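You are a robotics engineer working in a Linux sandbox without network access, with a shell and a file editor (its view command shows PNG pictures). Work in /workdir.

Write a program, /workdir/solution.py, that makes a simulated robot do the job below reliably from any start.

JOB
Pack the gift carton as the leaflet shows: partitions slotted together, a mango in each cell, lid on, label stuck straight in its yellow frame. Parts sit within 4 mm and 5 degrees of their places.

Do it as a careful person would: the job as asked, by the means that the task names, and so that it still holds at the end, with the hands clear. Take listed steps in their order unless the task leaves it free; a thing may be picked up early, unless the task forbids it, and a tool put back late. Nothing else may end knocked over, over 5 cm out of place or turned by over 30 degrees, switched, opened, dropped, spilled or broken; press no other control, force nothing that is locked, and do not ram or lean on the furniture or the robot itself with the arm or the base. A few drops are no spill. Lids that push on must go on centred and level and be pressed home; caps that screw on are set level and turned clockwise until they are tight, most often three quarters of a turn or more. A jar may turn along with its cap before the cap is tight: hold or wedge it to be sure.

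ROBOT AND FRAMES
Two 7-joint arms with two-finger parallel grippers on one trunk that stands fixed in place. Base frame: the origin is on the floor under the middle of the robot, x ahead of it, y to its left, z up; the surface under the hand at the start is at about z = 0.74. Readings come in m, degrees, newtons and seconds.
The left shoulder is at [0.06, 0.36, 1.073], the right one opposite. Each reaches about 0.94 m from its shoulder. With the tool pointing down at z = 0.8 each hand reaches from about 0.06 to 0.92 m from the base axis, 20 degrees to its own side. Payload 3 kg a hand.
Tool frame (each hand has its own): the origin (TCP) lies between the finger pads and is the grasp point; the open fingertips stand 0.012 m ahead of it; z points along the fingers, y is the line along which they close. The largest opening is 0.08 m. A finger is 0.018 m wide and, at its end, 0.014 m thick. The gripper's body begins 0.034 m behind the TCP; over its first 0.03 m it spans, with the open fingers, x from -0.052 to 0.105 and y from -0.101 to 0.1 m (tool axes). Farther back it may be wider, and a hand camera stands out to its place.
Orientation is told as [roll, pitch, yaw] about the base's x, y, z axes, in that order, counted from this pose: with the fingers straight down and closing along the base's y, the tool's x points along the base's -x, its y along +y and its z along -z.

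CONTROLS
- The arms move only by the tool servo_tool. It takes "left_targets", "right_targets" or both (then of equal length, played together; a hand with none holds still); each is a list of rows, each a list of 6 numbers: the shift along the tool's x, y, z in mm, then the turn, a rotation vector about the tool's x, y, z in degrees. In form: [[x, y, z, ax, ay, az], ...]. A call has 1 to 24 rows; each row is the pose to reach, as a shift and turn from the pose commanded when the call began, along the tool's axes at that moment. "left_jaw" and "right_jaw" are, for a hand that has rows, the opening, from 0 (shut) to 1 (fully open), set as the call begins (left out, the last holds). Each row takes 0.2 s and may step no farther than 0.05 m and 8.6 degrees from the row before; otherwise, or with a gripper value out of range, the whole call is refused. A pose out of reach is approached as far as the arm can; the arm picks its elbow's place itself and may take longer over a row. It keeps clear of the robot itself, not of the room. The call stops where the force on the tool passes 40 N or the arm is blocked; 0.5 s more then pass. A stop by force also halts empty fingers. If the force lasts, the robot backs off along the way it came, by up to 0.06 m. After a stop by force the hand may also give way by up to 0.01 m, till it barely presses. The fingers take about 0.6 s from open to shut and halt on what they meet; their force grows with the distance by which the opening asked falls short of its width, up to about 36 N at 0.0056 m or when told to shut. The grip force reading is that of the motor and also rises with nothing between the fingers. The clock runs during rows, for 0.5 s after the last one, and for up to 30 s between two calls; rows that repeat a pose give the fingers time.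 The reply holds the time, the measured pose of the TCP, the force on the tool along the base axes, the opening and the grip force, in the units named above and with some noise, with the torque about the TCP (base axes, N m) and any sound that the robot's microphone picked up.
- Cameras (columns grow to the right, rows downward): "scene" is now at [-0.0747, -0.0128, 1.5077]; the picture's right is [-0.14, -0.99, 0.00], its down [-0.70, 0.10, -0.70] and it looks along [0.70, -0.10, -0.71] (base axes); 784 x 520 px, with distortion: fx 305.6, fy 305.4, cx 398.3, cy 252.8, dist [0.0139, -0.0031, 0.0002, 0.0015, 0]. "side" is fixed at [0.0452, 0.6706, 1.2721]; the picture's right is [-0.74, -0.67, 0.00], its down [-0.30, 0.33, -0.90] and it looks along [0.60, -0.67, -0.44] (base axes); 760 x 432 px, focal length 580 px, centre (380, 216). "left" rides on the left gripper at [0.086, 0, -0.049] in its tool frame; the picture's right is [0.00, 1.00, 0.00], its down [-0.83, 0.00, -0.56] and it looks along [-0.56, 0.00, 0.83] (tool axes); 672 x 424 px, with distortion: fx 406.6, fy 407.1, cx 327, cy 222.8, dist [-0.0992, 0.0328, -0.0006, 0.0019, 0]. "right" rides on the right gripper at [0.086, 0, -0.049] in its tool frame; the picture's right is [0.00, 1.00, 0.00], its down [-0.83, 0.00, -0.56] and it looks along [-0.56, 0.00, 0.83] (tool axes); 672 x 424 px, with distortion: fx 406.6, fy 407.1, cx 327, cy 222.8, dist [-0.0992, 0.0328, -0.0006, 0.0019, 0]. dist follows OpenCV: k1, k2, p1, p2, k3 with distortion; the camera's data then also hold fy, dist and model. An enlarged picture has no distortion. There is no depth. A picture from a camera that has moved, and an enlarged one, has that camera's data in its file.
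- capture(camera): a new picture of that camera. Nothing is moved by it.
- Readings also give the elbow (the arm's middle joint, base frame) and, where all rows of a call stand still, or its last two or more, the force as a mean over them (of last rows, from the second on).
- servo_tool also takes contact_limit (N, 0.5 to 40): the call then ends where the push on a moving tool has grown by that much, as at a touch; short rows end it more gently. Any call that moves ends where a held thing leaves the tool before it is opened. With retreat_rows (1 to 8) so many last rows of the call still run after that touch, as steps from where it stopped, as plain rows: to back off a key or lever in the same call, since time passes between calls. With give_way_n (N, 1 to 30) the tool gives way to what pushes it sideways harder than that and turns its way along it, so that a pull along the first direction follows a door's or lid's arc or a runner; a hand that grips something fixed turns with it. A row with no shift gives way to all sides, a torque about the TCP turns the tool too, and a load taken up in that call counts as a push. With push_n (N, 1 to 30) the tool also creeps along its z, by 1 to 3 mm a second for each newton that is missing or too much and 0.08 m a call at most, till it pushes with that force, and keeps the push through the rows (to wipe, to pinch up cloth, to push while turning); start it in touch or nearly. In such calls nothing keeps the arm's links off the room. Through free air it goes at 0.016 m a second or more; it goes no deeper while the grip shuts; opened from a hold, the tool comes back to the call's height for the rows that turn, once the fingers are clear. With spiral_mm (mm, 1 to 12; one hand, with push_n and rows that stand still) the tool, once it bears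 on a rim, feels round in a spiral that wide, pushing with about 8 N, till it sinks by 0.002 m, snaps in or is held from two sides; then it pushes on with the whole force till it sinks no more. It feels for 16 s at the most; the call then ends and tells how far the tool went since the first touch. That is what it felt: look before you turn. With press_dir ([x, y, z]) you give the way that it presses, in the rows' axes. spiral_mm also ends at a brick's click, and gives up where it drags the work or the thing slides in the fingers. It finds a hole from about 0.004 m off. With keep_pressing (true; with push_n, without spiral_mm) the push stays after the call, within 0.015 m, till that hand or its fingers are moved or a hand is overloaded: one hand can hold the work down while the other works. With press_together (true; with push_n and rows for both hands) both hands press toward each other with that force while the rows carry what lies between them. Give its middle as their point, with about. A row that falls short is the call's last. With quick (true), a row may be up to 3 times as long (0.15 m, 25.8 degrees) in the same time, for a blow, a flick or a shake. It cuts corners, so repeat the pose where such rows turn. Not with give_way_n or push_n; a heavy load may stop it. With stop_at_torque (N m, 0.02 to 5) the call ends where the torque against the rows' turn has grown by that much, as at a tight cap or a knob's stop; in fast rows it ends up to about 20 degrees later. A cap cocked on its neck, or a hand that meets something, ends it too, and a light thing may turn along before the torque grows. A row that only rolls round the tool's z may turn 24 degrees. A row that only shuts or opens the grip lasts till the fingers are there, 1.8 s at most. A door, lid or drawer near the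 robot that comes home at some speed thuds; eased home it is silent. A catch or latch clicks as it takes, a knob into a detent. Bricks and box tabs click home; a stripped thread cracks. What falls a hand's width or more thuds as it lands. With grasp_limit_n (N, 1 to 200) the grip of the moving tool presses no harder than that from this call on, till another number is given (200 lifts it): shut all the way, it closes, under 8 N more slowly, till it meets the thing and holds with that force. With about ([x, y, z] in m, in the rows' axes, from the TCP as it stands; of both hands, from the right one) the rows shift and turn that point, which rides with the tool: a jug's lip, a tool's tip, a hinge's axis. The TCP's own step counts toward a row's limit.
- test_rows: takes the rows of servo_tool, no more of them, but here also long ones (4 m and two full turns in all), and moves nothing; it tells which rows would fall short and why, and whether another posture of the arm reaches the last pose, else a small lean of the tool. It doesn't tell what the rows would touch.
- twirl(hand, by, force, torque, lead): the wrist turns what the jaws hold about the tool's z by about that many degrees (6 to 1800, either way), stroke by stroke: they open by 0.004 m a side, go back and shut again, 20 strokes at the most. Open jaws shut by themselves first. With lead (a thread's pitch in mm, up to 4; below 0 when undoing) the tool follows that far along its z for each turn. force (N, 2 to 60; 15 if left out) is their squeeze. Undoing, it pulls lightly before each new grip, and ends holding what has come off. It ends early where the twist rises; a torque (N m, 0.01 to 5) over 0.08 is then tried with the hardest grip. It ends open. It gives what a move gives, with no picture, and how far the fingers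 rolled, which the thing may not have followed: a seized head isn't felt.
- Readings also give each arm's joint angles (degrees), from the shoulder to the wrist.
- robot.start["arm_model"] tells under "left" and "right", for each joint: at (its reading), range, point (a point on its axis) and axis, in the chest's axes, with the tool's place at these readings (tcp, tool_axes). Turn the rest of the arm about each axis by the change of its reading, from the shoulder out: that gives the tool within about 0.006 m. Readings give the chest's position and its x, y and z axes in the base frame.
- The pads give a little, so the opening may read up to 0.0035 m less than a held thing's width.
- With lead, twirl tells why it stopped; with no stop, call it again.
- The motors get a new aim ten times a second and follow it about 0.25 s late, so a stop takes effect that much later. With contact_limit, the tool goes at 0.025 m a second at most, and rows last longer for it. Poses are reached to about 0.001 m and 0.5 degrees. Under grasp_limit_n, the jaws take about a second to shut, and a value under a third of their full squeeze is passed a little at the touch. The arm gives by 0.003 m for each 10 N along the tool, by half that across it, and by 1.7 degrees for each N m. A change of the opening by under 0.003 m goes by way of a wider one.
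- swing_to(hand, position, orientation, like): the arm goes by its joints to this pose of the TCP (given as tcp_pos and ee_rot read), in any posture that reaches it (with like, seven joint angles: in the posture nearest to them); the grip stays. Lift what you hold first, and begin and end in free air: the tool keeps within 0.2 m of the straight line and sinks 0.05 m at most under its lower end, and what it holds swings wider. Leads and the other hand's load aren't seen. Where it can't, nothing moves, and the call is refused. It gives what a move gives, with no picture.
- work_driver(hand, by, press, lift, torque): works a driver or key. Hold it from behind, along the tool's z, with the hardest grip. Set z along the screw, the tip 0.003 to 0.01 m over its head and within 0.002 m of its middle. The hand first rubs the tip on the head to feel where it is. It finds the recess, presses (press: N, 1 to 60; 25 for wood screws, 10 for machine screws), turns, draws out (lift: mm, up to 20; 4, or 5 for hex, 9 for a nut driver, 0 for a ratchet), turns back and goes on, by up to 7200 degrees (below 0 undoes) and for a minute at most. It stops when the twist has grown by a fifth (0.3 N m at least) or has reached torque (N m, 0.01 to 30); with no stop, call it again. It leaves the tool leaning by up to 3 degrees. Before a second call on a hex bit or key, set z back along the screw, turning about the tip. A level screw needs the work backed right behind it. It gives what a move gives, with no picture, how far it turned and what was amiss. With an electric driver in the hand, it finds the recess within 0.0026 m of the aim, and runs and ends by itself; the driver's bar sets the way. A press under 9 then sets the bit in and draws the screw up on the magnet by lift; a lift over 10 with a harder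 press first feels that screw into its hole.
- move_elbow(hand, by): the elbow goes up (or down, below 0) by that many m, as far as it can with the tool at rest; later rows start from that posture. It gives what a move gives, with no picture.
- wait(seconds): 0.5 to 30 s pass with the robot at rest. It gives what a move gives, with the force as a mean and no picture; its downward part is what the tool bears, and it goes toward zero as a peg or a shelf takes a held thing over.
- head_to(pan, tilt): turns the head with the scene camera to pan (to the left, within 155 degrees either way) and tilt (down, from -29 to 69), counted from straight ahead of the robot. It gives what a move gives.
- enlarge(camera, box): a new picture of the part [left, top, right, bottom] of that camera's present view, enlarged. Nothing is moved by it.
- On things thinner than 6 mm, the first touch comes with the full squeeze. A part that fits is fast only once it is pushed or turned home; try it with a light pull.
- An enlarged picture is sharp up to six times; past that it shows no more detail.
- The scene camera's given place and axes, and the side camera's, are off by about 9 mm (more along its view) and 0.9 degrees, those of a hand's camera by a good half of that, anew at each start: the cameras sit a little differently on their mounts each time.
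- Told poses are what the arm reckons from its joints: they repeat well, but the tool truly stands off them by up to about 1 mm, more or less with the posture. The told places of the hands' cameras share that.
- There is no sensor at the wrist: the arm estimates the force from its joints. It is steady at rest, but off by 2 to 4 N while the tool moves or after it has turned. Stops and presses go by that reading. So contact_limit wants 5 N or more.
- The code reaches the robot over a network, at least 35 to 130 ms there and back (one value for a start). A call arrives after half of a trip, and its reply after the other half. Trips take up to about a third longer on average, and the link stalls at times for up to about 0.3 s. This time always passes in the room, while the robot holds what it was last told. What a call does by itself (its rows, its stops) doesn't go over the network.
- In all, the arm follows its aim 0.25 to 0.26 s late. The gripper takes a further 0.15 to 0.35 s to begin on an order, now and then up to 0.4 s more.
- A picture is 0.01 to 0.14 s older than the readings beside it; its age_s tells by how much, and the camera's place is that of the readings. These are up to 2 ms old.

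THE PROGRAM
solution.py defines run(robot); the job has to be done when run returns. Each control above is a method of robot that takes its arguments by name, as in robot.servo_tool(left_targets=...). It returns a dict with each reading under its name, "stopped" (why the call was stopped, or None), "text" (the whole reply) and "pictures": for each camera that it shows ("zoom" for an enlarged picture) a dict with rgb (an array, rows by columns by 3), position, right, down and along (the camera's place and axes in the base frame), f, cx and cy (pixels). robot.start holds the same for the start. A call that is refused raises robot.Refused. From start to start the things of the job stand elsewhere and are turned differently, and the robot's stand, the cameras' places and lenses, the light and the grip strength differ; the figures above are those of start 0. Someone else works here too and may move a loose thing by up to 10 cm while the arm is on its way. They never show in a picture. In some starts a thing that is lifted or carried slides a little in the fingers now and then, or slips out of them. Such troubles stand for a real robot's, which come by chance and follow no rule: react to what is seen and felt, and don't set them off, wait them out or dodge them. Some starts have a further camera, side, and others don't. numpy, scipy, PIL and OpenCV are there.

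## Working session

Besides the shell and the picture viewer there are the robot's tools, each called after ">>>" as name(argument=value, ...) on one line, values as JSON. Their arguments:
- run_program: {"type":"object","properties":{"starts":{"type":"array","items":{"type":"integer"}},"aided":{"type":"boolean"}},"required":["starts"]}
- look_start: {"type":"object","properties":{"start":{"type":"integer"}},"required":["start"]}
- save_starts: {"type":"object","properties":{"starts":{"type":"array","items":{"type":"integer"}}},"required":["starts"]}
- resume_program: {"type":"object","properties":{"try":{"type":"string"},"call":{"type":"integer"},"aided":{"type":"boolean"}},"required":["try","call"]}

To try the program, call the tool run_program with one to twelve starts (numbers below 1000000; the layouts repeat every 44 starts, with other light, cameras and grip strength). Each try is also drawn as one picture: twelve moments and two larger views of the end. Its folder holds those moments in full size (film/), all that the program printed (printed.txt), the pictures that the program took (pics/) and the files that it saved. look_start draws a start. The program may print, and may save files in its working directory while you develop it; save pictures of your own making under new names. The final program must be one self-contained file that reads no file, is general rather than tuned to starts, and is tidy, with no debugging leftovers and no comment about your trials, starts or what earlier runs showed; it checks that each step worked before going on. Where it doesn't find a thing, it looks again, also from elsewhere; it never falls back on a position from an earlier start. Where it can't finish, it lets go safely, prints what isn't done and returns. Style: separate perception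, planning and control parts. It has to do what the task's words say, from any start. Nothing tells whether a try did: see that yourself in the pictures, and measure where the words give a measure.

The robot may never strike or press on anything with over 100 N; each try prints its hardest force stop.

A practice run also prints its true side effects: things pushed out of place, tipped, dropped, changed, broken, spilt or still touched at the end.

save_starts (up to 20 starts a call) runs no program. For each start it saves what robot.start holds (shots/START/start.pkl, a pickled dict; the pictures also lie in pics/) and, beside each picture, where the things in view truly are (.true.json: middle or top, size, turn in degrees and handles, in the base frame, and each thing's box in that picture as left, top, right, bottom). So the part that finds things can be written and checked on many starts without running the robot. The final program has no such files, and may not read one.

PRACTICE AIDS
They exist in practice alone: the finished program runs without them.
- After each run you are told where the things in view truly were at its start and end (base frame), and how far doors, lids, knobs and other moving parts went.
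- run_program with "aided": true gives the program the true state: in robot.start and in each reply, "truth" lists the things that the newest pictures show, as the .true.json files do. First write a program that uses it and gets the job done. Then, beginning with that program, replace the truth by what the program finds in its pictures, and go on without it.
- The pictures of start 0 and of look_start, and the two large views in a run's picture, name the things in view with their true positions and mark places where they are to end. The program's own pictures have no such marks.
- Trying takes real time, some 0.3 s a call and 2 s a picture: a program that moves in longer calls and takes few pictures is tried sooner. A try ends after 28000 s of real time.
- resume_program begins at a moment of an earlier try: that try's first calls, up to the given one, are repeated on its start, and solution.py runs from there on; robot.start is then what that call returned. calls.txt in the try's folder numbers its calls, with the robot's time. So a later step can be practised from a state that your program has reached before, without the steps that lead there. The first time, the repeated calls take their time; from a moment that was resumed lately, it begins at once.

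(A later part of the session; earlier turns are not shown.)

```bash
cd /workdir; cat src/c_mango.py; cat dev/t35.py; cat dev/r_v.py; cat dev/rm.py
```

```text
def is_grey(colours):
    return colours.min(-1) > 0.76 * colours.max(-1)


def is_orange(colours):
    red, green, blue = np.moveaxis(colours, -1, 0)
    return (green - blue > 0.33 * red) & (green < 0.96 * red) & (red > 50)


def find_mangoes(view, near, radius, z=BOARD_Z + MANGO_RISE):
    """Rough poses of the mangoes within radius: a white net with an orange tip beside it."""
    cell = 0.002
    origin = Pose.level(at_height(near, z))
    top = np.nan_to_num(view.overhead(view.rgb, origin, (radius + 0.06,) * 2, cell / 2))
    palest = top.min(-1) + 1
    filled = ndimage.grey_closing(palest, 9)
    white = is_grey(top) & (palest > 0.62 * ndimage.maximum_filter(palest, 61))
    fruit = is_orange(top)
    net, holes, tip = (ndimage.uniform_filter(image.astype(np.float32), size)[::2, ::2] for image, size in
                       ((white, 41), (palest < 0.8 * filled, 31), (fruit, 11)))
    net = ndimage.gaussian_filter(net, 3) * np.clip(holes / 0.1, 0, 1)
    body = ndimage.uniform_filter(ndimage.grey_closing(white | fruit, 7).astype(np.float32), 7)[::2, ::2]
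    yaws = np.arange(0, 180, 10)
    scores = []
    for yaw in yaws:
        def at(image, along, across):
            shift = turn(UP * yaw)[:2, :2] @ [along, across] / cell
            return np.roll(image, -np.round(shift).astype(int), (0, 1))

        tips = [np.maximum(at(tip, side * 0.037, 0), at(tip, side * 0.045, 0)) for side in (1, -1)]
        inside = np.mean([at(body, x, y) for x in (-0.018, 0.018) for y in (-0.018, 0.018)], 0)
        beside = np.mean([at(body, x, y) for x in (-0.018, 0.018) for y in (-0.038, 0.038)], 0)
        scores.append(net * (0.7 * np.maximum(*tips) + 0.3 * np.minimum(*tips)) * inside * (1 - beside))
    scores = ndimage.uniform_filter(np.array(scores), 3, mode="wrap")
    best = scores.max(0)
    found = []
    for row, column in np.argwhere((best > 0.3) & (best == ndimage.maximum_filter(best, 37))):
        offset = np.array([row - len(best) // 2, column - len(best) // 2, 0]) * cell
        if np.linalg.norm(offset) <= radius:
            found.append(Pose.level(origin.point(offset), yaws[np.argmax(scores[:, row, column])]))
    return found


def outline_mango(view, rough):
    """Centroid of a mango seen from about above, x toward its fat stem end; None if no whole outline shows."""
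    cell = 0.0005
    angles = np.radians(np.arange(0, 360, 5))
    rays = np.stack([np.cos(angles), np.sin(angles), 0 * angles], 1)
    radii = 1 / np.linalg.norm(rays[:, :2] / MANGO_SIZE * 2, axis=1)
    pose = rough
    for reach in (0.014, 0.009, 0.007):
        top = view.overhead(view.red, pose, (0.07, 0.05), cell)
        unseen = np.isnan(top)
        top = np.where(unseen, np.nan, np.log(ndimage.grey_closing(np.nan_to_num(top), 9) + 20))
        steps = np.arange(-reach, reach, cell)
        strip = rays[:, None, :2] * (radii[:, None] + steps)[..., None] / cell + np.array(top.shape) // 2
        drop = -ndimage.gaussian_filter1d(np.nan_to_num(np.gradient(sample(top, strip[..., ::-1]), axis=1)), 1.5)
        edge = smoothest_path(np.minimum(drop, 0.1), 0.006)
        border = rays * (radii + steps[edge])[:, None]
        moments = cv2.moments(border[:, :2].astype(np.float32) * 1000)
        middle = np.array([moments["m10"], moments["m01"], 0]) / moments["m00"]
        yaw = math.degrees(math.atan2(2 * moments["mu11"], moments["mu20"] - moments["mu02"])) / 2
        pose = pose.nudged([*middle, 0, 0, yaw])
    size = np.ptp(border[:, :2], axis=0) / MANGO_SIZE
    if np.mean(drop[np.arange(len(edge)), edge] > 0.015) < 0.7 or not np.all(np.abs(size - 1.05) < 0.2):
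        return None
    return pose if moments["nu30"] < 0 else pose.nudged([0, 0, 0, 0, 0, 180])


def smoothest_path(gain, cost):
    """For each row of a closed ring, the column that gains most less cost for each step aside."""
    columns = np.arange(gain.shape[1])
    aside = cost * np.abs(columns[:, None] - columns)
    total, sources = np.zeros(len(columns)), []
    for row in np.tile(gain, (3, 1)):
        sources.append(np.argmax(total - aside, 1))
        total = row + np.max(total - aside, 1)
    path = [np.argmax(total)]
    for source in sources[:0:-1]:
        path.append(source[path[-1]])
    return np.array(path[::-1][len(gain):2 * len(gain)])


def cross_sights(views, points):
    """Where two views' lines of sight through their points cross, and by how much they miss."""
    ways = [unit(point - view.camera.at) for view, point in zip(views, points)]
    lengths = np.linalg.lstsq(np.transpose([ways[0], -ways[1]]), points[1] - points[0], rcond=None)[0]
    first, second = (point + length * way for point, length, way in zip(points, lengths, ways))
    return (first + second) / 2, np.linalg.norm(first - second)


def place_mango(views, outlines):
    """The mango's pose from its outlines in two views, the second from above; None if they disagree."""
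    crossing, miss = cross_sights(views, [outline.at for outline in outlines])
    height = crossing[2] - OUTLINE_RISE
    if miss > 0.005 or not TABLE_Z + 0.01 < height < RIM_Z + 0.04:
        return None
    lying = min(TABLE_Z + MANGO_RISE, BOARD_Z + MANGO_RISE, key=lambda z: abs(z - height))
    height = lying if height < lying + 0.008 else height
    askew, above = outlines
    return Pose.level(at_height(views[1].on_level(above.at, height + OUTLINE_RISE), height),
                      above.yaw + wrap(askew.yaw - above.yaw, 180) / 2)


def holds_mango(view, cell):
    """Whether a net shows at the top of a cell."""
    top = view.overhead(view.rgb, cell.shifted(UP * (0.8 * MANGO_RISE)), (0.022, 0.016), 0.001)
    return is_grey(np.nan_to_num(top)).mean() > 0.5


def rolled_aside(view, cell):
    """How far along the cell's x the net of its mango lies from the middle."""
    step, half = 0.001, (0.04, 0.052)
    top = np.nan_to_num(view.overhead(view.rgb, cell.shifted(UP * MANGO_RISE / 3), half, step))
    white = np.pad(is_grey(top) & (top[..., BLUE] > 0.45 * np.percentile(top[..., BLUE], 90)), 8)
    net = ndimage.binary_opening(ndimage.binary_closing(white, iterations=4), iterations=5)[8:-8, 8:-8]
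    return np.nonzero(net)[0].mean() * step - half[0] if net.any() else 0.0


def covers_walls(view, walls):
    """The middle of whatever net lies across the given top edges, or None."""
    colours = np.nan_to_num(sample(view.rgb, view.project(walls[None])))[0]
    blueness = (colours[:, BLUE] + 5) / (colours[:, RED] + 5)
    covered = is_grey(colours) & (blueness > 1.22 * np.median(blueness))
    return walls[covered].mean(0) if covered.sum() >= 5 else None


def is_bare(view, spot, half):
    """Whether nothing lies on the patch of table round spot."""
    top = view.overhead(cv2.blur(np.log(view.rgb + 20), (3, 3)), spot, half, 0.002)
    steps = [np.abs(np.diff(top, axis=axis)).max(-1) for axis in (0, 1)]
    return all(np.mean(step < 0.1) > 0.99 for step in steps)
src=open('t34.py').read(); exec(src[:src.index('def barrel')]); exec(src[src.index('def reach_model'):src.index('S=[(d')])
S=[(d['v'],cell_pose(d['c'],cell),t,cell,d['cam']) for d in D for cell,t in truth(d).items() if (cell[1]>0)==(d['cam']=='left') and abs(t[2])<25]
S=[(*s,reach_seen(s[0],s[1])) for s in S]; S=[s for s in S if s[-1] is not None]
a=np.radians(np.linspace(0,180,19))
def rings(p):
    return np.vstack([np.stack([s+k*r*np.cos(a)+q*r*np.sin(a),c+r*np.cos(a),z+r*np.sin(a)],1) for s,c,z,r,k,q in np.reshape(p,(-1,6))])/1000
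for name,p0,free in (('full',[-28,0,0,22,0,0, 0,0,0,29,0,0, 26,0,0,27,0,0],[1,1,1,1,1,1, 1,1,1,1,0,0, 1,1,1,1,1,1]),('plain',[-28,0,0,22,0,0, 0,0,0,29,0,0, 26,0,0,27,0,0],[1,1,1,1,0,0, 1,1,1,1,0,0, 1,1,1,1,0,0])):
    p0=np.array(p0,float); free=np.array(free)>0
    def P(x): p=p0.copy(); p[free]=x; return p
    def res(x): pts=rings(P(x)); return np.concatenate([(reach_model(v,c,pts,*t)-seen)*1000 for v,c,t,_,_,seen in S[::2]]+[(x-p0[free])*.3])
    f=least_squares(res,p0[free],loss='soft_l1'); print(name,len(S),np.std(f.fun)); print(P(f.x).reshape(-1,6)); pts=rings(P(f.x)); rows=[]
    for v,c,t,cell,cam,seen in S:
        fs=[least_squares(lambda k:(reach_model(v,c,pts,*k[:3],stem)-seen)*1000+k[3],np.zeros(4),loss='soft_l1',f_scale=.7) for stem in (1,-1)]
        b=int(fs[1].cost<fs[0].cost); rows.append((*cell,t[3],(1,-1)[b]==t[3],*(fs[b].x[:3]-t[:3]),fs[b].cost))
    A=np.array(rows); print('stem ok',A[:,3].mean(),'rms',np.sqrt((A[:,4:7]**2).mean(0)),'p99',np.percentile(abs(A[:,4:8]),99,axis=0))
    for cell in CELLS:
        for stem in (1,-1):
            k=(A[:,0]==cell[0])&(A[:,1]==cell[1])&(A[:,2]==stem)
            if k.sum()>2: print(cell,stem,k.sum(),A[k,4:7].mean(0),A[k,4:7].std(0))
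def _main(packer):
    _restore(packer); packer.look_at_carton(packer.use('left')); print(*_true(packer).values())
    for rnd in range(2):
      for cell,(x,y,yaw,_) in _true(packer).items():
        if np.hypot(x,y)<3 and abs(yaw)<4: continue
        hand=packer.use(side_for_cell(packer.carton,cell)); home=cell_pose(packer.carton,cell)
        def tool(x,y,yaw): 
            p=home.nudged([x,y,0,0,0,yaw]); return leaned(hand.side,tool_at(p.at+UP*(0.0197+FINGERTIP),p.yaw-90*OUTWARD[hand.side]))
        a,b=tool(np.clip(x,-3,3),y,yaw*.7),tool(0,-.3*y,-.3*yaw)
        hand.travel(a.shifted(UP*.04),opening=.036); left=hand.feel(a.shifted(-UP*.008),6); t1=_true(packer)[cell]
        b=lifted(b,hand.tool.at[2]); st=hand.follow([Pose(a.at*[1,1,0]*(1-k)+b.at*[1,1,0]*k+UP*b.at[2],turn(UP*k*wrap(b.yaw-a.yaw))@a.axes) for k in np.linspace(0,1,9)[1:]],push_n=5); t2=_true(packer)[cell]
        hand.rise(); hand.servo([hand.tool]*4)
        print(cell,hand.side,[x,y,yaw].__repr__().replace('np.int64',''),'left',round(left*1000),t1,t2,_true(packer)[cell],st)
    c=packer.carton; packer.look_at_carton(packer.use('left')); print((packer.carton.at-c.at).round(4),*_true(packer).values())
# python rm.py RUN START body.py : state of a dev run at centre_mangoes
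from lib import *
import subprocess
n,s=int(sys.argv[1]),int(sys.argv[2]); P=P_(n,s)
m={e['cam']:e['mount'].tolist() for e in P}
e=[e for e in P if 'centre_mangoes' in e['tag']][0]; c=Pose(*e['carton'])
open('/tmp/x.py','w').write(f"""
def _restore(packer):
    for k,v in {m}.items(): packer.hands[k].mount=np.array(v)
    packer.carton=packer.bench=Pose.level({c.at.tolist()},{c.yaw})
def _true(packer):
    T=[r for t,r in packer.robot.log if 'truth' in r][-1]['truth']; t=[t for t in T if t['name']=='two-slot partition'][0]; c=Pose.level(t['centre'],wrap(t['yaw'],180)); out={{}}
    for t in T:
        if 'mango' in t['name']:
            p=c.local(t['centre'])[:2]; cell=min(CELLS,key=lambda k:np.hypot(*(p-k))); out[cell]=np.r_[(p-cell)*1000,wrap(t['yaw']-c.yaw+90,180),t['tilt']].round().astype(int)
    return out
"""+open(sys.argv[3]).read())
print(e['call'],[ (e['call']) for e in P if 'centre' in e['tag']])
subprocess.run(['/workdir/build.sh','dev','/tmp/x.py'])
```

```bash
cd /workdir; cat src/h_control.py | sed -n 1,340p
```

```text
# ======================================================================================
# Control
# ======================================================================================

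class Trouble(Exception):
    """Something did not go as planned; the step may be tried again."""


def require(condition, trouble):
    if not condition:
        raise Trouble(trouble)
    return condition


class Hand:
    """One arm with its gripper and camera."""

    def __init__(self, robot, side):
        self.robot, self.side = robot, side
        self.mount = np.zeros(6)
        self.taken_at = None        # tool pose at which the thing in the fingers was gripped
        self.least_width = 0.0
        self.read(robot.start)

    def read(self, reply):
        angles = Rotation.from_euler("xyz", reply[self.side + "_ee_rot"], degrees=True)
        self.tool = Pose(np.array(reply[self.side + "_tcp_pos"], float), angles.as_matrix() @ POINTING_DOWN)
        self.width = reply[self.side + "_gripper_width"]

    def servo(self, poses, opening=None, **limits):
        """One call of the servo; returns why it was stopped, if it was."""
        changes = [self.tool.inverse().then(pose) for pose in poses]
        limits[self.side + "_targets"] = [
            [*(change.at * 1000).tolist(), *Rotation.from_matrix(change.axes).as_rotvec(degrees=True).tolist()]
            for change in changes]
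        if opening is not None:
            limits[self.side + "_jaw"] = min(1.0, opening / FULL_OPENING)
        reply = self.robot.servo_tool(**limits)
        self.read(reply)
        if self.taken_at is not None and (self.width < self.least_width or "left the tool" in str(reply["stopped"])):
            self.release(0.012)
            raise Trouble("it slipped out of the fingers")
        return reply["stopped"]

    def follow(self, poses, opening=None, **limits):
        """Runs through the poses; returns why it was stopped, if it was."""
        poses = [*poses, poses[-1]]
        while poses:
            count = len(poses) if len(poses) <= 22 else 20
            stopped = self.servo(poses[:count], opening, **limits)
            if stopped:
                return stopped
            poses = poses[count:]
        return None

    def trace(self, poses, opening=None):
        stopped = self.follow(poses, opening)
        require(not stopped, f"the {self.side} arm was stopped: {stopped}")

    def go(self, goal, step=0.04, opening=None):
        self.trace(straight_path(self.side, self.tool, goal, step), opening)

    def settle(self, goal):
        """Goes to the goal and takes out what is left of the error."""
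        self.go(goal, 0.02)
        self.go(goal)
        require(np.linalg.norm(self.tool.at - goal.at) < 0.003, f"the {self.side} arm fell short")

    def rise(self, z=TRAVEL_Z, step=0.04):
        if self.tool.at[2] < z - 0.005:
            self.go(lifted(self.tool, z), step)

    def travel(self, goal, opening=None, height=TRAVEL_Z):
        """Goes to the goal, over the top of the work."""
        if apart(self.tool.at, goal.at) > 0.02:
            self.rise(height)
        if goal.at[2] < height:
            self.go(lifted(goal, height), opening=opening)
        self.go(goal, opening=opening)

    def feel(self, goal, force):
        """Goes slowly toward the goal until it touches something; returns the distance left."""
        self.follow(straight_path(self.side, self.tool, goal, 0.005), contact_limit=force)
        return np.linalg.norm(self.tool.at - goal.at)

    def take(self, grip, force, widths):
        """Comes down on the grip from just above and shuts the fingers on a thing of such a width."""
        self.go(grip.shifted(UP * 0.045))
        require(self.feel(grip, 8) < 0.003, "the fingers met something on their way down")
        self.go(grip)
        self.shut(force, widths)

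    def shut(self, force, widths):
        self.servo([self.tool], 0.0, grasp_limit_n=force)
        require(widths[0] < self.width < widths[1], "the fingers did not close on it")
        self.taken_at, self.least_width = self.tool, widths[0]

    def release(self, by):
        self.taken_at = None
        self.servo([self.tool], self.width + by)

    def loosen(self, opening):
        """Opens shut fingers a little with the arm at rest, and waits till they have answered."""
        self.taken_at = None
        for more in (0.0, 0.001, 0.002):
            if self.width < opening / 2:
                self.servo([self.tool], opening + more)

    def lower(self, place, force=6):
        """Lowers what it holds until it rests, about at this tool pose."""
        self.travel(place.shifted(UP * 0.05))
        self.feel(place.shifted(-UP * 0.012), force)

    def set_down(self, place):
        self.lower(place)
        self.release(0.016)
        self.rise()

    def view(self):
        return View(self.robot.capture(camera=self.side)["pictures"][self.side], self.mount)

    def look(self, target, yaw=0.0, distance=0.33):
        self.travel(viewpoint(self.side, target, yaw, distance))
        return self.view()

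    def park(self):
        if np.linalg.norm(self.tool.at - parking(self.side).at) > 0.02:
            self.travel(parking(self.side))
            # Move by move, the elbow wanders and the shoulder winds up; this undoes both.
            self.read(self.robot.swing_to(hand=self.side, position=parking(self.side).at.tolist(),
                                          orientation=[0, 0, 0], like=EASY_POSTURE))


class Packer:
    """The job, step by step. A step that is tried again first looks how far it got."""

    def __init__(self, robot):
        self.robot = robot
        self.hands = {side: Hand(robot, side) for side in SHOULDERS}
        self.carton = None
        self.bench = None           # where the carton stood at first; the other things are looked for round there
        self.lid = None
        self.rack = None            # where the first partition stood, x toward the robot
        self.stand = None           # where the label lay at first
        self.mangoes = []           # seen, but not packed yet
        self.setbacks = 0           # in the present step

    def run(self):
        steps = [
            ("finding the carton", self.get_bearings, 3),
            ("the two-slot partition", lambda: self.fit_partition(None), 9),
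            ("the far cross partition", lambda: self.fit_partition(SLOT_OFFSET), 9),
            ("the near cross partition", lambda: self.fit_partition(-SLOT_OFFSET), 9),
            ("a mango in each cell", self.pack_mangoes, 12),
            ("centring the mangoes", self.centre_mangoes, 3),
            ("the lid", self.close_lid, 6),
            ("the label", self.stick_label, 4),
        ]
        while steps and self.persist(*steps[0]):
            steps.pop(0)
        self.clear_hands()
        print("Not done: " + ", ".join(name for name, _, _ in steps) if steps else "The carton is packed.")

    def attempt(self, name, action):
        try:
            action()
            return True
        except (Trouble, self.robot.Refused) as trouble:
            print(f"{name}: {trouble}")
            return False

    def persist(self, name, step, tries):
        for self.setbacks in range(tries):
            if self.attempt(name, step):
                return True
            self.mangoes = []
            for hand in self.hands.values():
                self.let_go(hand)
            self.clear_hands()
        return False

    def let_go(self, hand):
        """Puts what the hand holds back where it came from and lifts the hand clear."""
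        if hand.taken_at is not None:
            self.attempt("putting it back", lambda: hand.set_down(hand.taken_at))
        if hand.tool.at[2] < TRAVEL_Z - 0.02 or hand.taken_at is not None:
            self.attempt("letting go", lambda: hand.release(0.012))
            self.attempt("lifting the hand", hand.rise)

    def clear_hands(self):
        for hand in self.hands.values():
            self.attempt("clearing the hands", hand.park)

    @property
    def sidestep(self):
        """After a setback, close looks are taken from a little aside, out of a glare or a shadow."""
        return (0.0, 0.04, -0.04)[self.setbacks % 3]

    def use(self, side):
        """The hand of that side, once the other is out of its way."""
        for hand in self.hands.values():
            if hand.side != side:
                hand.park()
        return self.hands[side]

    def search(self, name, find, near, distance=0.38):
        """What find(view, spot) first finds, looking at near and then all over the table."""
        for spot in search_spots(near):
            found = find(self.use(nearer_side(spot + Y * 0.05)).look(spot, 0, distance), spot)
            if found:
                return found
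        raise Trouble(f"{name} is nowhere to be seen")

    # ---- the carton ----

    def get_bearings(self):
        """Finds the carton and, on its rim, how each camera sits on its hand."""
        self.carton = self.search("the carton", lambda view, spot: find_carton(view, spot, 0.2, calibrated=False),
                                  np.array([0.63, 0.0, RIM_Z]), 0.42)
        for side in ("right", "left"):
            hand, views = self.use(side), []
            hand.mount = np.zeros(6)
            for yaw, aside, distance in CALIBRATION_LOOKS:
                view = hand.look(self.carton.at + Y * aside, yaw * OUTWARD[side], distance)
                views.append((view, find_carton(view, self.carton.at, 0.05, calibrated=False)))
            views = [(view, carton) for view, carton in views if carton]
            require(len(views) >= 4, "the carton's rim does not show well")
            hand.mount, self.carton = require(calibrate_mount(views), "the views of the carton disagree")
        self.bench = self.carton

    def look_at_carton(self, hand, yaw=None):
        """Brings the carton's pose up to date and returns the view that showed it."""
        yaw = -90 * OUTWARD[hand.side] if yaw is None else yaw
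        for distance, aside in ((0.33, 0), (0.42, 0), (0.42, -40 * np.sign(yaw or 1))):
            view = hand.look(self.carton.at, self.carton.yaw + yaw + aside, distance)
            carton = recheck_carton(view, self.carton)
            if carton:
                moved, self.carton = apart(carton.at, self.carton.at), carton
                if moved < 0.02:
                    return view
        if hand.taken_at is None:
            self.carton = self.search("the carton", find_carton, self.carton.at, 0.45)
        raise Trouble("the carton does not show where it was")

    def carry_over_carton(self, hand, goal, height=TRAVEL_Z):
        """Brings the load near the tool pose goal() and sees that the carton has not moved; returns the view."""
        hand.travel(lifted(goal().nudged([20, 0, 0, 0, 0, 0]), max(height, 0.89)), height=height)
        view = hand.view()
        if not carton_stays(view, self.carton):
            self.look_at_carton(hand, yaw_and_lean(hand.side, hand.tool)[0] - self.carton.yaw)
            hand.travel(lifted(goal(), height), height=height)
            view = hand.view()
        return view

    # ---- the partitions ----

    def fit_partition(self, offset):
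        """Slots in the two-slot partition (offset None) or the cross one at that offset."""
        length = partition_length(offset)
        hand, held = self.use(sides_for_seat(self.carton, offset)[0]), None
        if self.setbacks:
            if self.partition_is_in(hand, offset, length):
                return
            hand, held = self.take_fallen_partition(offset, length) or (self.use(hand.side), None)
        held = held or self.take_partition(hand, length)
        for attempt in range(5):
            if self.slot_in(hand, held, offset, length, wary=attempt < 3):
                hand.release(0.012)
                require(self.partition_is_in(hand, offset, length), "it does not stand in its place")
                return
            hand.rise(step=0.015)
            held = self.square_partition(hand, length)
        raise Trouble("it does not go down")

    def look_at_rack(self, hand, aside=np.zeros(3)):
        """The view, and (pose, length) of each partition that stands in the rack, from the carton outward."""
        spot = self.bench.point([0, 0.2, -0.02]) + aside
        view = hand.look(spot)
        found = [(pose, length) for pose, length in find_partitions(view, spot, 0.09, self.bench.yaw)
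                 if not beside_carton(self.carton, view.on_level(pose.at, BOARD_Z), 0.01)]
        return view, sorted(found, key=lambda partition: apart(partition[0].at, self.carton.at))

    def take_partition(self, hand, length):
        """Grips a partition of that length in the rack; returns its pose in the hand."""
        for aside in (np.zeros(3), 0.06 * Y, -0.06 * X):
            for rough in [pose for pose, its_length in self.look_at_rack(hand, aside)[1] if its_length == length]:
                hand.travel(partition_grip(rough, length).nudged([15, 0, -60, 0, 0, 0]), opening=0.018)
                partition = refine_partition(hand.view(), rough, length)
                if partition:
                    self.rack = self.rack or partition
                    hand.take(partition_grip(partition, length), 200, PARTITION_WIDTHS)
                    return between_fingers(hand.tool, partition)
        raise Trouble("no such partition stands in the rack")

    def survey(self, offset, length, spot):
        """A fallen partition near the spot, if one is missing from the rack, and the obstacles round it."""
        hand, done = self.use("left"), SEATS.index(offset)
        rack_view, standing = self.look_at_rack(hand)
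        # Every other time, those that seem to stand are doubted too: one may sit on top of a peg.
        sure = [card for card in standing if self.setbacks % 2 or card[1] != length]
        if sum(card[1] == length for card in sure) >= sum(partition_length(seat) == length for seat in SEATS[done:]):
            return None, None
        views = [hand.look(spot + Y * aside, yaw + 10 * (self.setbacks % 3 - 1), 0.36)
                 for yaw, aside in ((40, 0.03), (0, -0.07), (-90, 0), (-160, 0))]
        self.carton = recheck_carton(views[1], self.carton) or self.carton
        fallen = find_fallen_partition(views, length, standing_walls(self.carton, SEATS[:done], sure))
        if fallen and fallen.tilt < 12:
            standing = [card for card in standing if abs(fallen.local(card[0].at)[1]) > 0.012]
        mangoes = [mango for view in (rack_view, *views[2:]) for mango in find_mangoes(view, spot, 0.33)]
        walls = standing_walls(self.carton, SEATS[:done], standing)
        return fallen, obstacle_tops(self.bench, walls, mangoes, self.rack)

    def take_fallen_partition(self, offset, length):
        """Returns the hand that has it and its pose there, or None if no fallen partition shows."""
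        spots = [(0, 0.07), (0, 0.07), (0, 0.18), (-0.1, 0.1), (0, -0.06)]
        spot = self.bench.point([*spots[(self.setbacks - 1) % len(spots)], -0.03])
        homeward, last = True, None
        for _ in range(5):
            partition, obstacles = self.survey(offset, length, spot)
            if not partition:
                return None
            sides = sides_for_seat(self.carton, offset) if is_steep(partition) else list(SHOULDERS)
            grab = best_grab(sides, partition, length, obstacles)
            if grab:
                hand, inset = self.pinch_fallen(grab) if is_steep(partition) else self.hand_over(grab, length)
                return hand, self.square_partition(hand, length, inset)
            require(not beside_carton(self.carton, partition.at, -0.01), "it lies too deep in the carton")
            if last and apart(partition.at, last.at) < 0.008:
                homeward = not homeward
            tool, shift = require(best_shove(partition, length, obstacles, homeward), "the fingers have no room")
            self.shove(self.use("left"), tool, shift, 0.004)
            spot, last = at_height(partition.at + shift / 2, spot[2]), partition
        raise Trouble("it stays hemmed in")

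    def shove(self, hand, tool, shift, step):
        """Slides what the shut fingers meet, or bear on, at this tool pose."""
        hand.travel(tool.shifted(UP * 0.05), opening=0.0)
        bears = hand.feel(tool.shifted(-UP * 0.006), 5) > 0.0015
```

```bash
cd /workdir; cat src/h_control.py | sed -n 340,670p
```

```text
        bears = hand.feel(tool.shifted(-UP * 0.006), 5) > 0.0015
        limit = {"push_n": 6} if bears else {"contact_limit": 10}
        hand.follow(straight_path(hand.side, hand.tool, hand.tool.shifted(shift), step), **limit)
        hand.rise()

    def pinch_fallen(self, grab):
        """Lifts a steep partition by its top; returns the hand and its inset."""
        hand = self.use(grab.side)
        hand.travel(grab.tool.shifted(UP * 0.06), opening=grab.opening)
        hand.take(grab.tool, 200, (PARTITION_WIDTHS[0], grab.opening - 0.006))
        hand.rise(step=0.01)
        hand.shut(200, PARTITION_WIDTHS)
        hand.taken_at = grab.tool
        return hand, grab.inset

    def hand_over(self, grab, length):
        """Lifts a flat partition by its edges for the other hand to pinch; returns that hand and its inset."""
        giver = self.use(grab.side)
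        taker = next(hand for hand in self.hands.values() if hand is not giver)
        giver.travel(grab.tool.shifted(UP * 0.05), opening=grab.opening)
        require(giver.feel(grab.tool, 6) < 0.008, "the fingers met something on their way down")
        giver.shut(20, (grab.width - 0.012, grab.width + 0.008))
        offer, pinch, inset = handover(grab, giver.tool.inverse().then(grab.partition), length)
        giver.rise(step=0.015)
        giver.rise(offer.at[2])
        giver.go(offer, 0.03)
        taker.go(pinch.nudged([0, 0, -60, 0, 0, 0]), opening=0.036)
        require(taker.feel(pinch, 8) < 0.004, "the other hand met something")
        taker.shut(200, (PARTITION_WIDTHS[0], 0.02))
        taker.taken_at = partition_grip(squaring_lane(self.rack), length, inset)
        giver.release(0.02)
        giver.go(giver.tool.nudged([0, 0, -70, 0, 0, 0]), 0.02)
        self.use(taker.side).go(tool_at(pinch.at, yaw_and_lean(taker.side, pinch)[0]))
        return taker, inset

    def slot_in(self, hand, held, offset, length, wary):
        """Whether the held partition went down to its seat; a wary hand stops if it has slid in the fingers."""
        def entry():
            return [pose.then(held.inverse())
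                    for pose in partition_entry(partition_seat(self.carton, offset, hand.side), length)]

        def has_slid(view):
            return wary and not corner_shows(view, hand.tool.then(held), length)

        hand.rise(step=0.02)
        if has_slid(hand.view()) or has_slid(self.carry_over_carton(hand, lambda: entry()[0])):
            return False
        first, *dip, home = entry()
        hand.settle(first)
        return not hand.follow(dip, contact_limit=20) and hand.feel(home, 6) < 0.011

    def square_partition(self, hand, length, inset=PARTITION_GRIP[0]):
        """Lets the held partition settle on the board between loose fingers and grips it anew."""
        lane = squaring_lane(self.rack)
        hand.lower(partition_grip(lane, length, inset), 18)
        hand.release(0.004)
        hand.go(lifted(hand.tool, partition_grip(lane, length).at[2]), 0.005)
        hand.go(hand.tool.nudged([1000 * (inset - PARTITION_GRIP[0]), 0, 0, 0, 0, 0]), 0.005)
        for _ in range(3):
            standing = hand.tool.then(partition_grip(Pose.level(np.zeros(3)), length).inverse())
            partition = search_corner(hand.view(), standing, length)
            if not partition or apart(partition.at, standing.at) < 0.004:
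                break
            along = hand.tool.local(partition_grip(partition, length).at)[0]
            hand.go(hand.tool.nudged([1000 * along, 0, 0, 0, 0, 0]), 0.005)
        hand.shut(200, PARTITION_WIDTHS)
        return between_fingers(hand.tool, partition or standing)

    def partition_is_in(self, hand, offset, length):
        view = self.look_at_carton(hand, -45 * OUTWARD[hand.side])
        return stands_at(view, partition_seat(self.carton, offset, hand.side), length)

    # ---- the mangoes ----

    def pack_mangoes(self):
        hand = self.use("left")
        for _ in range(3 * len(CELLS)):
            view = self.look_at_carton(hand)
            empty = [cell for cell in CELLS if not holds_mango(view, cell_pose(self.carton, cell))]
            astride = covers_walls(view, wall_tops(self.carton))
            if astride is not None and self.setbacks < 6:     # later on, the sighting is doubted
                self.mangoes = find_mangoes(view, astride, 0.05, RIM_Z + 0.015) + self.mangoes
            if not empty:
                return
            hand = self.pack_mango(empty)
        raise Trouble("cells stay empty")

    def loose_mangoes(self, view, spot, radius=0.22):
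        return [mango for mango in find_mangoes(view, spot, radius) if not beside_carton(self.carton, mango.at, 0.01)]

    def pack_mango(self, empty):
        """Brings one more mango into a cell; returns the hand that did it."""
        def release():
            return leaned_over_walls(side, mango_release(side, self.carton, cell, stem > 0))

        self.mangoes = self.mangoes or self.search("a mango", self.loose_mangoes, self.bench.point([0, 0.33, -0.04]))
        cell = min(empty, key=lambda cell: side_for_cell(self.carton, cell) == "left")
        side = side_for_cell(self.carton, cell)
        self.mangoes.sort(key=lambda mango: (mango.at[2] < RIM_Z, apart(mango.at, SHOULDERS[side])))
        mango = self.mangoes.pop(self.setbacks // 2 % len(self.mangoes))
        if stretch(side, tool_at(mango.at + UP * MANGO_GRIP_RISE)) > REACH + 0.005:
            mango = self.bring_nearer(mango)
        hand = self.use(side)
        mango = self.take_mango(hand, mango)
        stem = hand.taken_at.axes[:, 0] @ mango.axes[:, 0] * -OUTWARD[side]
        self.carry_over_carton(hand, release, MANGO_CARRY_Z)
        hand.go(release().shifted(UP * 0.04))
        require(hand.feel(release(), 8) < 0.003, "the mango met something over its cell")
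        hand.go(release())
        hand.release(0.008)
        return hand

    def centre_mangoes(self):
        """Rolls back the mangoes that have rolled aside in their cells."""
        for _ in range(3):
            view = self.look_at_carton(self.use("left"))
            offsets = {cell: rolled_aside(view, cell_pose(self.carton, cell)) for cell in CELLS}
            astray = [cell for cell in CELLS if abs(offsets[cell]) > 0.0035]
            if not astray:
                return
            for cell in astray:
                hand, way = self.use(side_for_cell(self.carton, cell)), -offsets[cell] * self.carton.axes[:, 0]
                middle, yaw = cell_pose(self.carton, cell).at - way, self.carton.yaw - 90 * OUTWARD[hand.side]
                self.shove(hand, *mango_roll(hand.side, middle, yaw, way), 0.002)

    def bring_nearer(self, mango):
        """Lays a mango where either hand can take it upright; returns the pose of the one that then lies there."""
        hand = self.use(nearer_side(mango.at))
        spots = handover_spots(self.carton)
        view = hand.look(spots[0].at + Y * 0.04, -90 * OUTWARD[hand.side])
        spot = next((spot for spot in spots if is_bare(view, spot, (0.045, 0.06))), None)
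        if not spot:
            return require(self.loose_mangoes(view, spots[0].at, 0.14), "there is no room to lay it down")[0]
        self.take_mango(hand, mango)
        middle = spot.at + UP * MANGO_RISE
        hand.set_down(tool_at(middle + UP * MANGO_GRIP_RISE, spot.yaw - 90 * OUTWARD[hand.side]))
        return Pose.level(middle, spot.yaw - 90)

    def take_mango(self, hand, rough):
        """Grips a mango gently and lifts it; returns the pose it had."""
        for _ in range(4):
            mango = self.measure_mango(hand, rough)
            require(not lies_in_cell(mango, self.carton), "that mango is packed already")
            grip = mango_grip(hand.side, mango, self.carton)
            if not against_carton(grip, self.carton):
                hand.take(grip, 10, (0.04, 0.064))
                hand.rise(MANGO_CARRY_Z, 0.02)
                return mango
            way = way_off_carton(mango, self.carton)
            self.shove(hand, *mango_roll(hand.side, mango.at, yaw_and_lean(hand.side, grip)[0], way), 0.002)
            rough = mango.shifted(way)
        raise Trouble("the mango stays against the carton")

    def measure_mango(self, hand, rough):
        """Its pose, from two close views; the hand ends over it, ready to grip."""
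        def outline_from(rough, yaw, back):
            tool = tool_at(rough.at, yaw).then(Pose.level(back + Y * self.sidestep))
            hand.travel(leaned(hand.side, tool, rough.at), opening=MANGO_OPENING)
            view = hand.view()
            near = min(find_mangoes(view, rough.at, 0.05, rough.at[2]), default=None,
                       key=lambda mango: apart(mango.at, rough.at))
            return view, require(near and outline_mango(view, near), "the mango is not where it was")

        first_view, first = outline_from(rough, facing_yaw(hand.side, rough), (0.02, 0.07, -0.19))
        yaw, _ = yaw_and_lean(hand.side, mango_grip(hand.side, first, self.carton))
        second_view, second = outline_from(first, yaw, (0.008, 0, -0.17))
        return require(place_mango([first_view, second_view], [first, second]), "the mango has moved")

    # ---- the lid ----

    def close_lid(self):
        def lid_at_any_height(view, spot):
            lids = (find_lid(view, spot, 0.22, z) for z in (BOARD_Z + LID_DEPTH, CLOSED_Z, RIM_Z + LID_DEPTH))
            return next(filter(None, lids), None)

        lid = self.search("the lid", lid_at_any_height, self.bench.point([-0.05, -0.33, -0.03]))
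        hand = self.use("right" if lid.at[1] < self.carton.at[1] + 0.2 else "left")
        on_carton = beside_carton(self.carton, lid.at, 0.05)
        if on_carton and self.lid_is_home(hand):
            return
        if on_carton or lid_needs_two_turns(hand.side, lid, lid_seat(self.carton)):
            rest = lid_rest(self.carton)
            hand.set_down(rest.then(self.take_lid(hand, lid, rest).inverse()))
            lid = rest
        self.look_at_carton(hand)
        seat = lid_seat(self.carton)
        held = self.take_lid(hand, lid, seat)
        before = locate_held_lid(hand.view(), hand.tool.then(held))
        before = before and hand.tool.inverse().then(before)
        hand.rise(LID_CARRY_Z, 0.02)
        hand.travel(lid_entry(seat)[0].then(held.inverse()).shifted(UP * 0.02), height=LID_CARRY_Z)
        now = before and locate_held_lid(hand.view(), hand.tool.then(before))
        if now:
            slide = hand.tool.then(before).inverse().then(now)
            if np.linalg.norm(slide.at) > 0.004 or slide.tilt > 2:
                held = held.then(slide)
        entry = [pose.then(held.inverse()) for pose in lid_entry(seat)]
        hand.settle(entry[0])
        require(not hand.follow(entry[1:], contact_limit=15), "it caught on the rim")
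        require(hand.feel(seat.nudged([-0.6, 0.6, -6, 0, 0, 0]).then(held.inverse()), 10) < 0.011, "it did not go down")
        hand.release(0.025)
        require(self.lid_is_home(hand), "it is not home")

    def take_lid(self, hand, lid, goal):
        """Grips the handle so that the lid can be brought to the goal; returns its pose in the hand."""
        for _ in range(3):
            over = lid_grip(hand.side, lid, goal).nudged([10 + 500 * self.sidestep, 0, -100, 0, 0, 0])
            hand.travel(over, opening=0.04)
            view, last = hand.view(), lid
            lid = refine_lid(view, last) or find_lid(view, last.at, 0.15, last.at[2])
            require(lid, "the lid is not where it was")
            if apart(lid.at, last.at) < 0.01:
                break
        grip = lid_grip(hand.side, lid, goal)
        hand.take(grip, 200, (0.008, 0.02))
        held = grip.inverse().then(lid)
        return held.shifted(grip.local(hand.tool.at) * [-1, 0, -1])

    def lid_is_home(self, hand):
        seat = lid_seat(self.carton)
        view = hand.look(seat.point([FRAME_OFFSET, self.sidestep, 0]), seat.yaw, 0.2)
        lid = self.lid = refine_lid(view, seat) or find_lid(view, seat.at, 0.15, CLOSED_Z)
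        return lid and abs(lid.at[2] - CLOSED_Z) < 0.004 and lid.tilt < 1.5 and abs(wrap(lid.yaw - seat.yaw)) < 45

    # ---- the label ----

    def stick_label(self):
        hand = self.use("right")
        place, label = self.look_at_frame(hand)
        if not label:
            self.lay_label(hand, self.take_label(hand))
            place, label = self.look_at_frame(hand)
            require(label, "it does not lie on the lid")
        presses = label_presses(label)
        hand.travel(presses[0].shifted(UP * 0.02), opening=0.0)
        for press in presses:
            hand.go(press.shifted(UP * 0.008))
            hand.feel(press.shifted(-UP * 0.004), 6)
            hand.go(press.shifted(UP * 0.008))
        place, label = self.look_at_frame(hand)
        off = place.inverse().then(require(label, "it does not lie on the lid"))
        print(f"The label is {1000 * apart(off.at, np.zeros(3)):.1f} mm and {abs(off.yaw):.1f} degrees off its place.")
        require(apart(off.at, np.zeros(3)) < 0.004 and abs(off.yaw) < 5, "it is not straight in its frame")

    def look_at_frame(self, hand):
        """The label's place on the lid, and the label if it lies there."""
        view = hand.look(self.lid.point([FRAME_OFFSET, self.sidestep, 0]), self.lid.yaw, 0.2)
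        self.lid = require(follow_closed_lid(view, self.lid), "the frame does not show")
        place = self.lid.then(Pose.level(FRAME_OFFSET * X))
        return place, find_label(view, place.at, 0.04, CLOSED_Z + 0.0005, LABEL)

    def look_at_stand(self, hand, near):
        """The label, if it lies on its stand there."""
        view = hand.look(near.point(Y * self.sidestep / 2), near.yaw, 0.2)
        return find_label(view, near.at, 0.06, LABEL_Z, LABEL_CLEAR_OF_STAND)

    def take_label(self, hand):
        """Lifts an end of the label, pinches it and peels the label off; returns the pinch."""
        near = self.stand or self.search(
            "the label", lambda view, spot: find_label(view, spot, 0.15, LABEL_Z, LABEL_CLEAR_OF_STAND),
            self.bench.point([0.12, -0.3, 0]), 0.3)
        label = require(self.look_at_stand(self.use(hand.side), near), "the label is not on its stand")
        self.stand = self.stand or label
        pinch = plan_pinch(hand.side, label, self.stand.local(label.at)[1])
        ready, pick = label_grip(label, pinch, 0.025), label_pick(label, pinch)
        hand.go(ready.shifted(UP * 0.04), opening=LABEL_OPENING)
        hand.go(ready)
        hand.settle(pick[0][1])
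        for opening, pose in pick[1:]:
            hand.trace([pose] * 2, opening)
        hand.shut(200, LABEL_WIDTHS)
        hand.go(hand.tool.shifted(label.axes @ [0, -0.02 * pinch.end, 0.05]), 0.005)
        hand.rise()
        seen = self.show_label(hand, pinch)
        if not seen and self.look_at_stand(hand, self.stand):
            hand.release(0.012)
            raise Trouble("it stayed on its stand")
        return seen or pinch

    def show_label(self, hand, pinch):
        """Shows the held label to the other hand's camera; returns the pinch as seen, or None."""
        other = self.hands["left"]
        hand.go(label_showing(self.lid))
        view = other.look(hand.tool.point(UP * 0.035), -90, 0.3)
        other.park()
        return locate_held_label(view, hand.tool, pinch)

    def lay_label(self, hand, pinch):
        """Rolls the label on and lets go, once it stays in line with the fingers loosened."""
        place, _ = self.look_at_frame(hand)
        path = label_roll_on(place, pinch)
        hand.go(path[0].shifted(UP * 0.08))
        hand.settle(path[0].shifted(UP * 0.008))
        hand.trace([path[0].shifted(UP * 0.003), path[0], *path])
        for attempt in range(4):
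            if attempt:
                hand.shut(200, LABEL_WIDTHS)
            place = self.steer_label(hand, place, pinch)
            pinch = self.press_fold(hand, place, pinch)
            hand.loosen(0.005)
            if lies_within(locate_landed_label(hand.view(), self.lid.mirrored(pinch.end)), 0.002 + 0.0004 * attempt):
                break
        for opening, pose in label_release(place, pinch):
            hand.trace([pose] * 2, opening)
        hand.go(hand.tool.shifted(UP * 0.03), 0.005)

    def steer_label(self, hand, place, pinch):
        """Slides the pinched label into line; returns the place that the hand has come to aim at."""
        for tolerance in np.linspace(0.0012, 0.0024, 6):
            miss = locate_landed_label(hand.view(), self.lid.mirrored(pinch.end))
            if not miss or lies_within(miss, tolerance):
                break
            place = steered(place, miss, pinch)
            hand.trace(label_roll_on(place, pinch)[-1:])
        return place

    def press_fold(self, hand, place, pinch):
        """Pushes the label's fold onto the lid, so that the glue takes; returns the pinch as that shows it."""
        held = label_roll_on(place, pinch)[-1]
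        hand.feel(held.shifted(-UP * 0.016), 6)
        return pinch._replace(free=pinch.free + min(0.0, hand.tool.at[2] - held.at[2] + 0.004))


def run(robot):
    Packer(robot).run()
```

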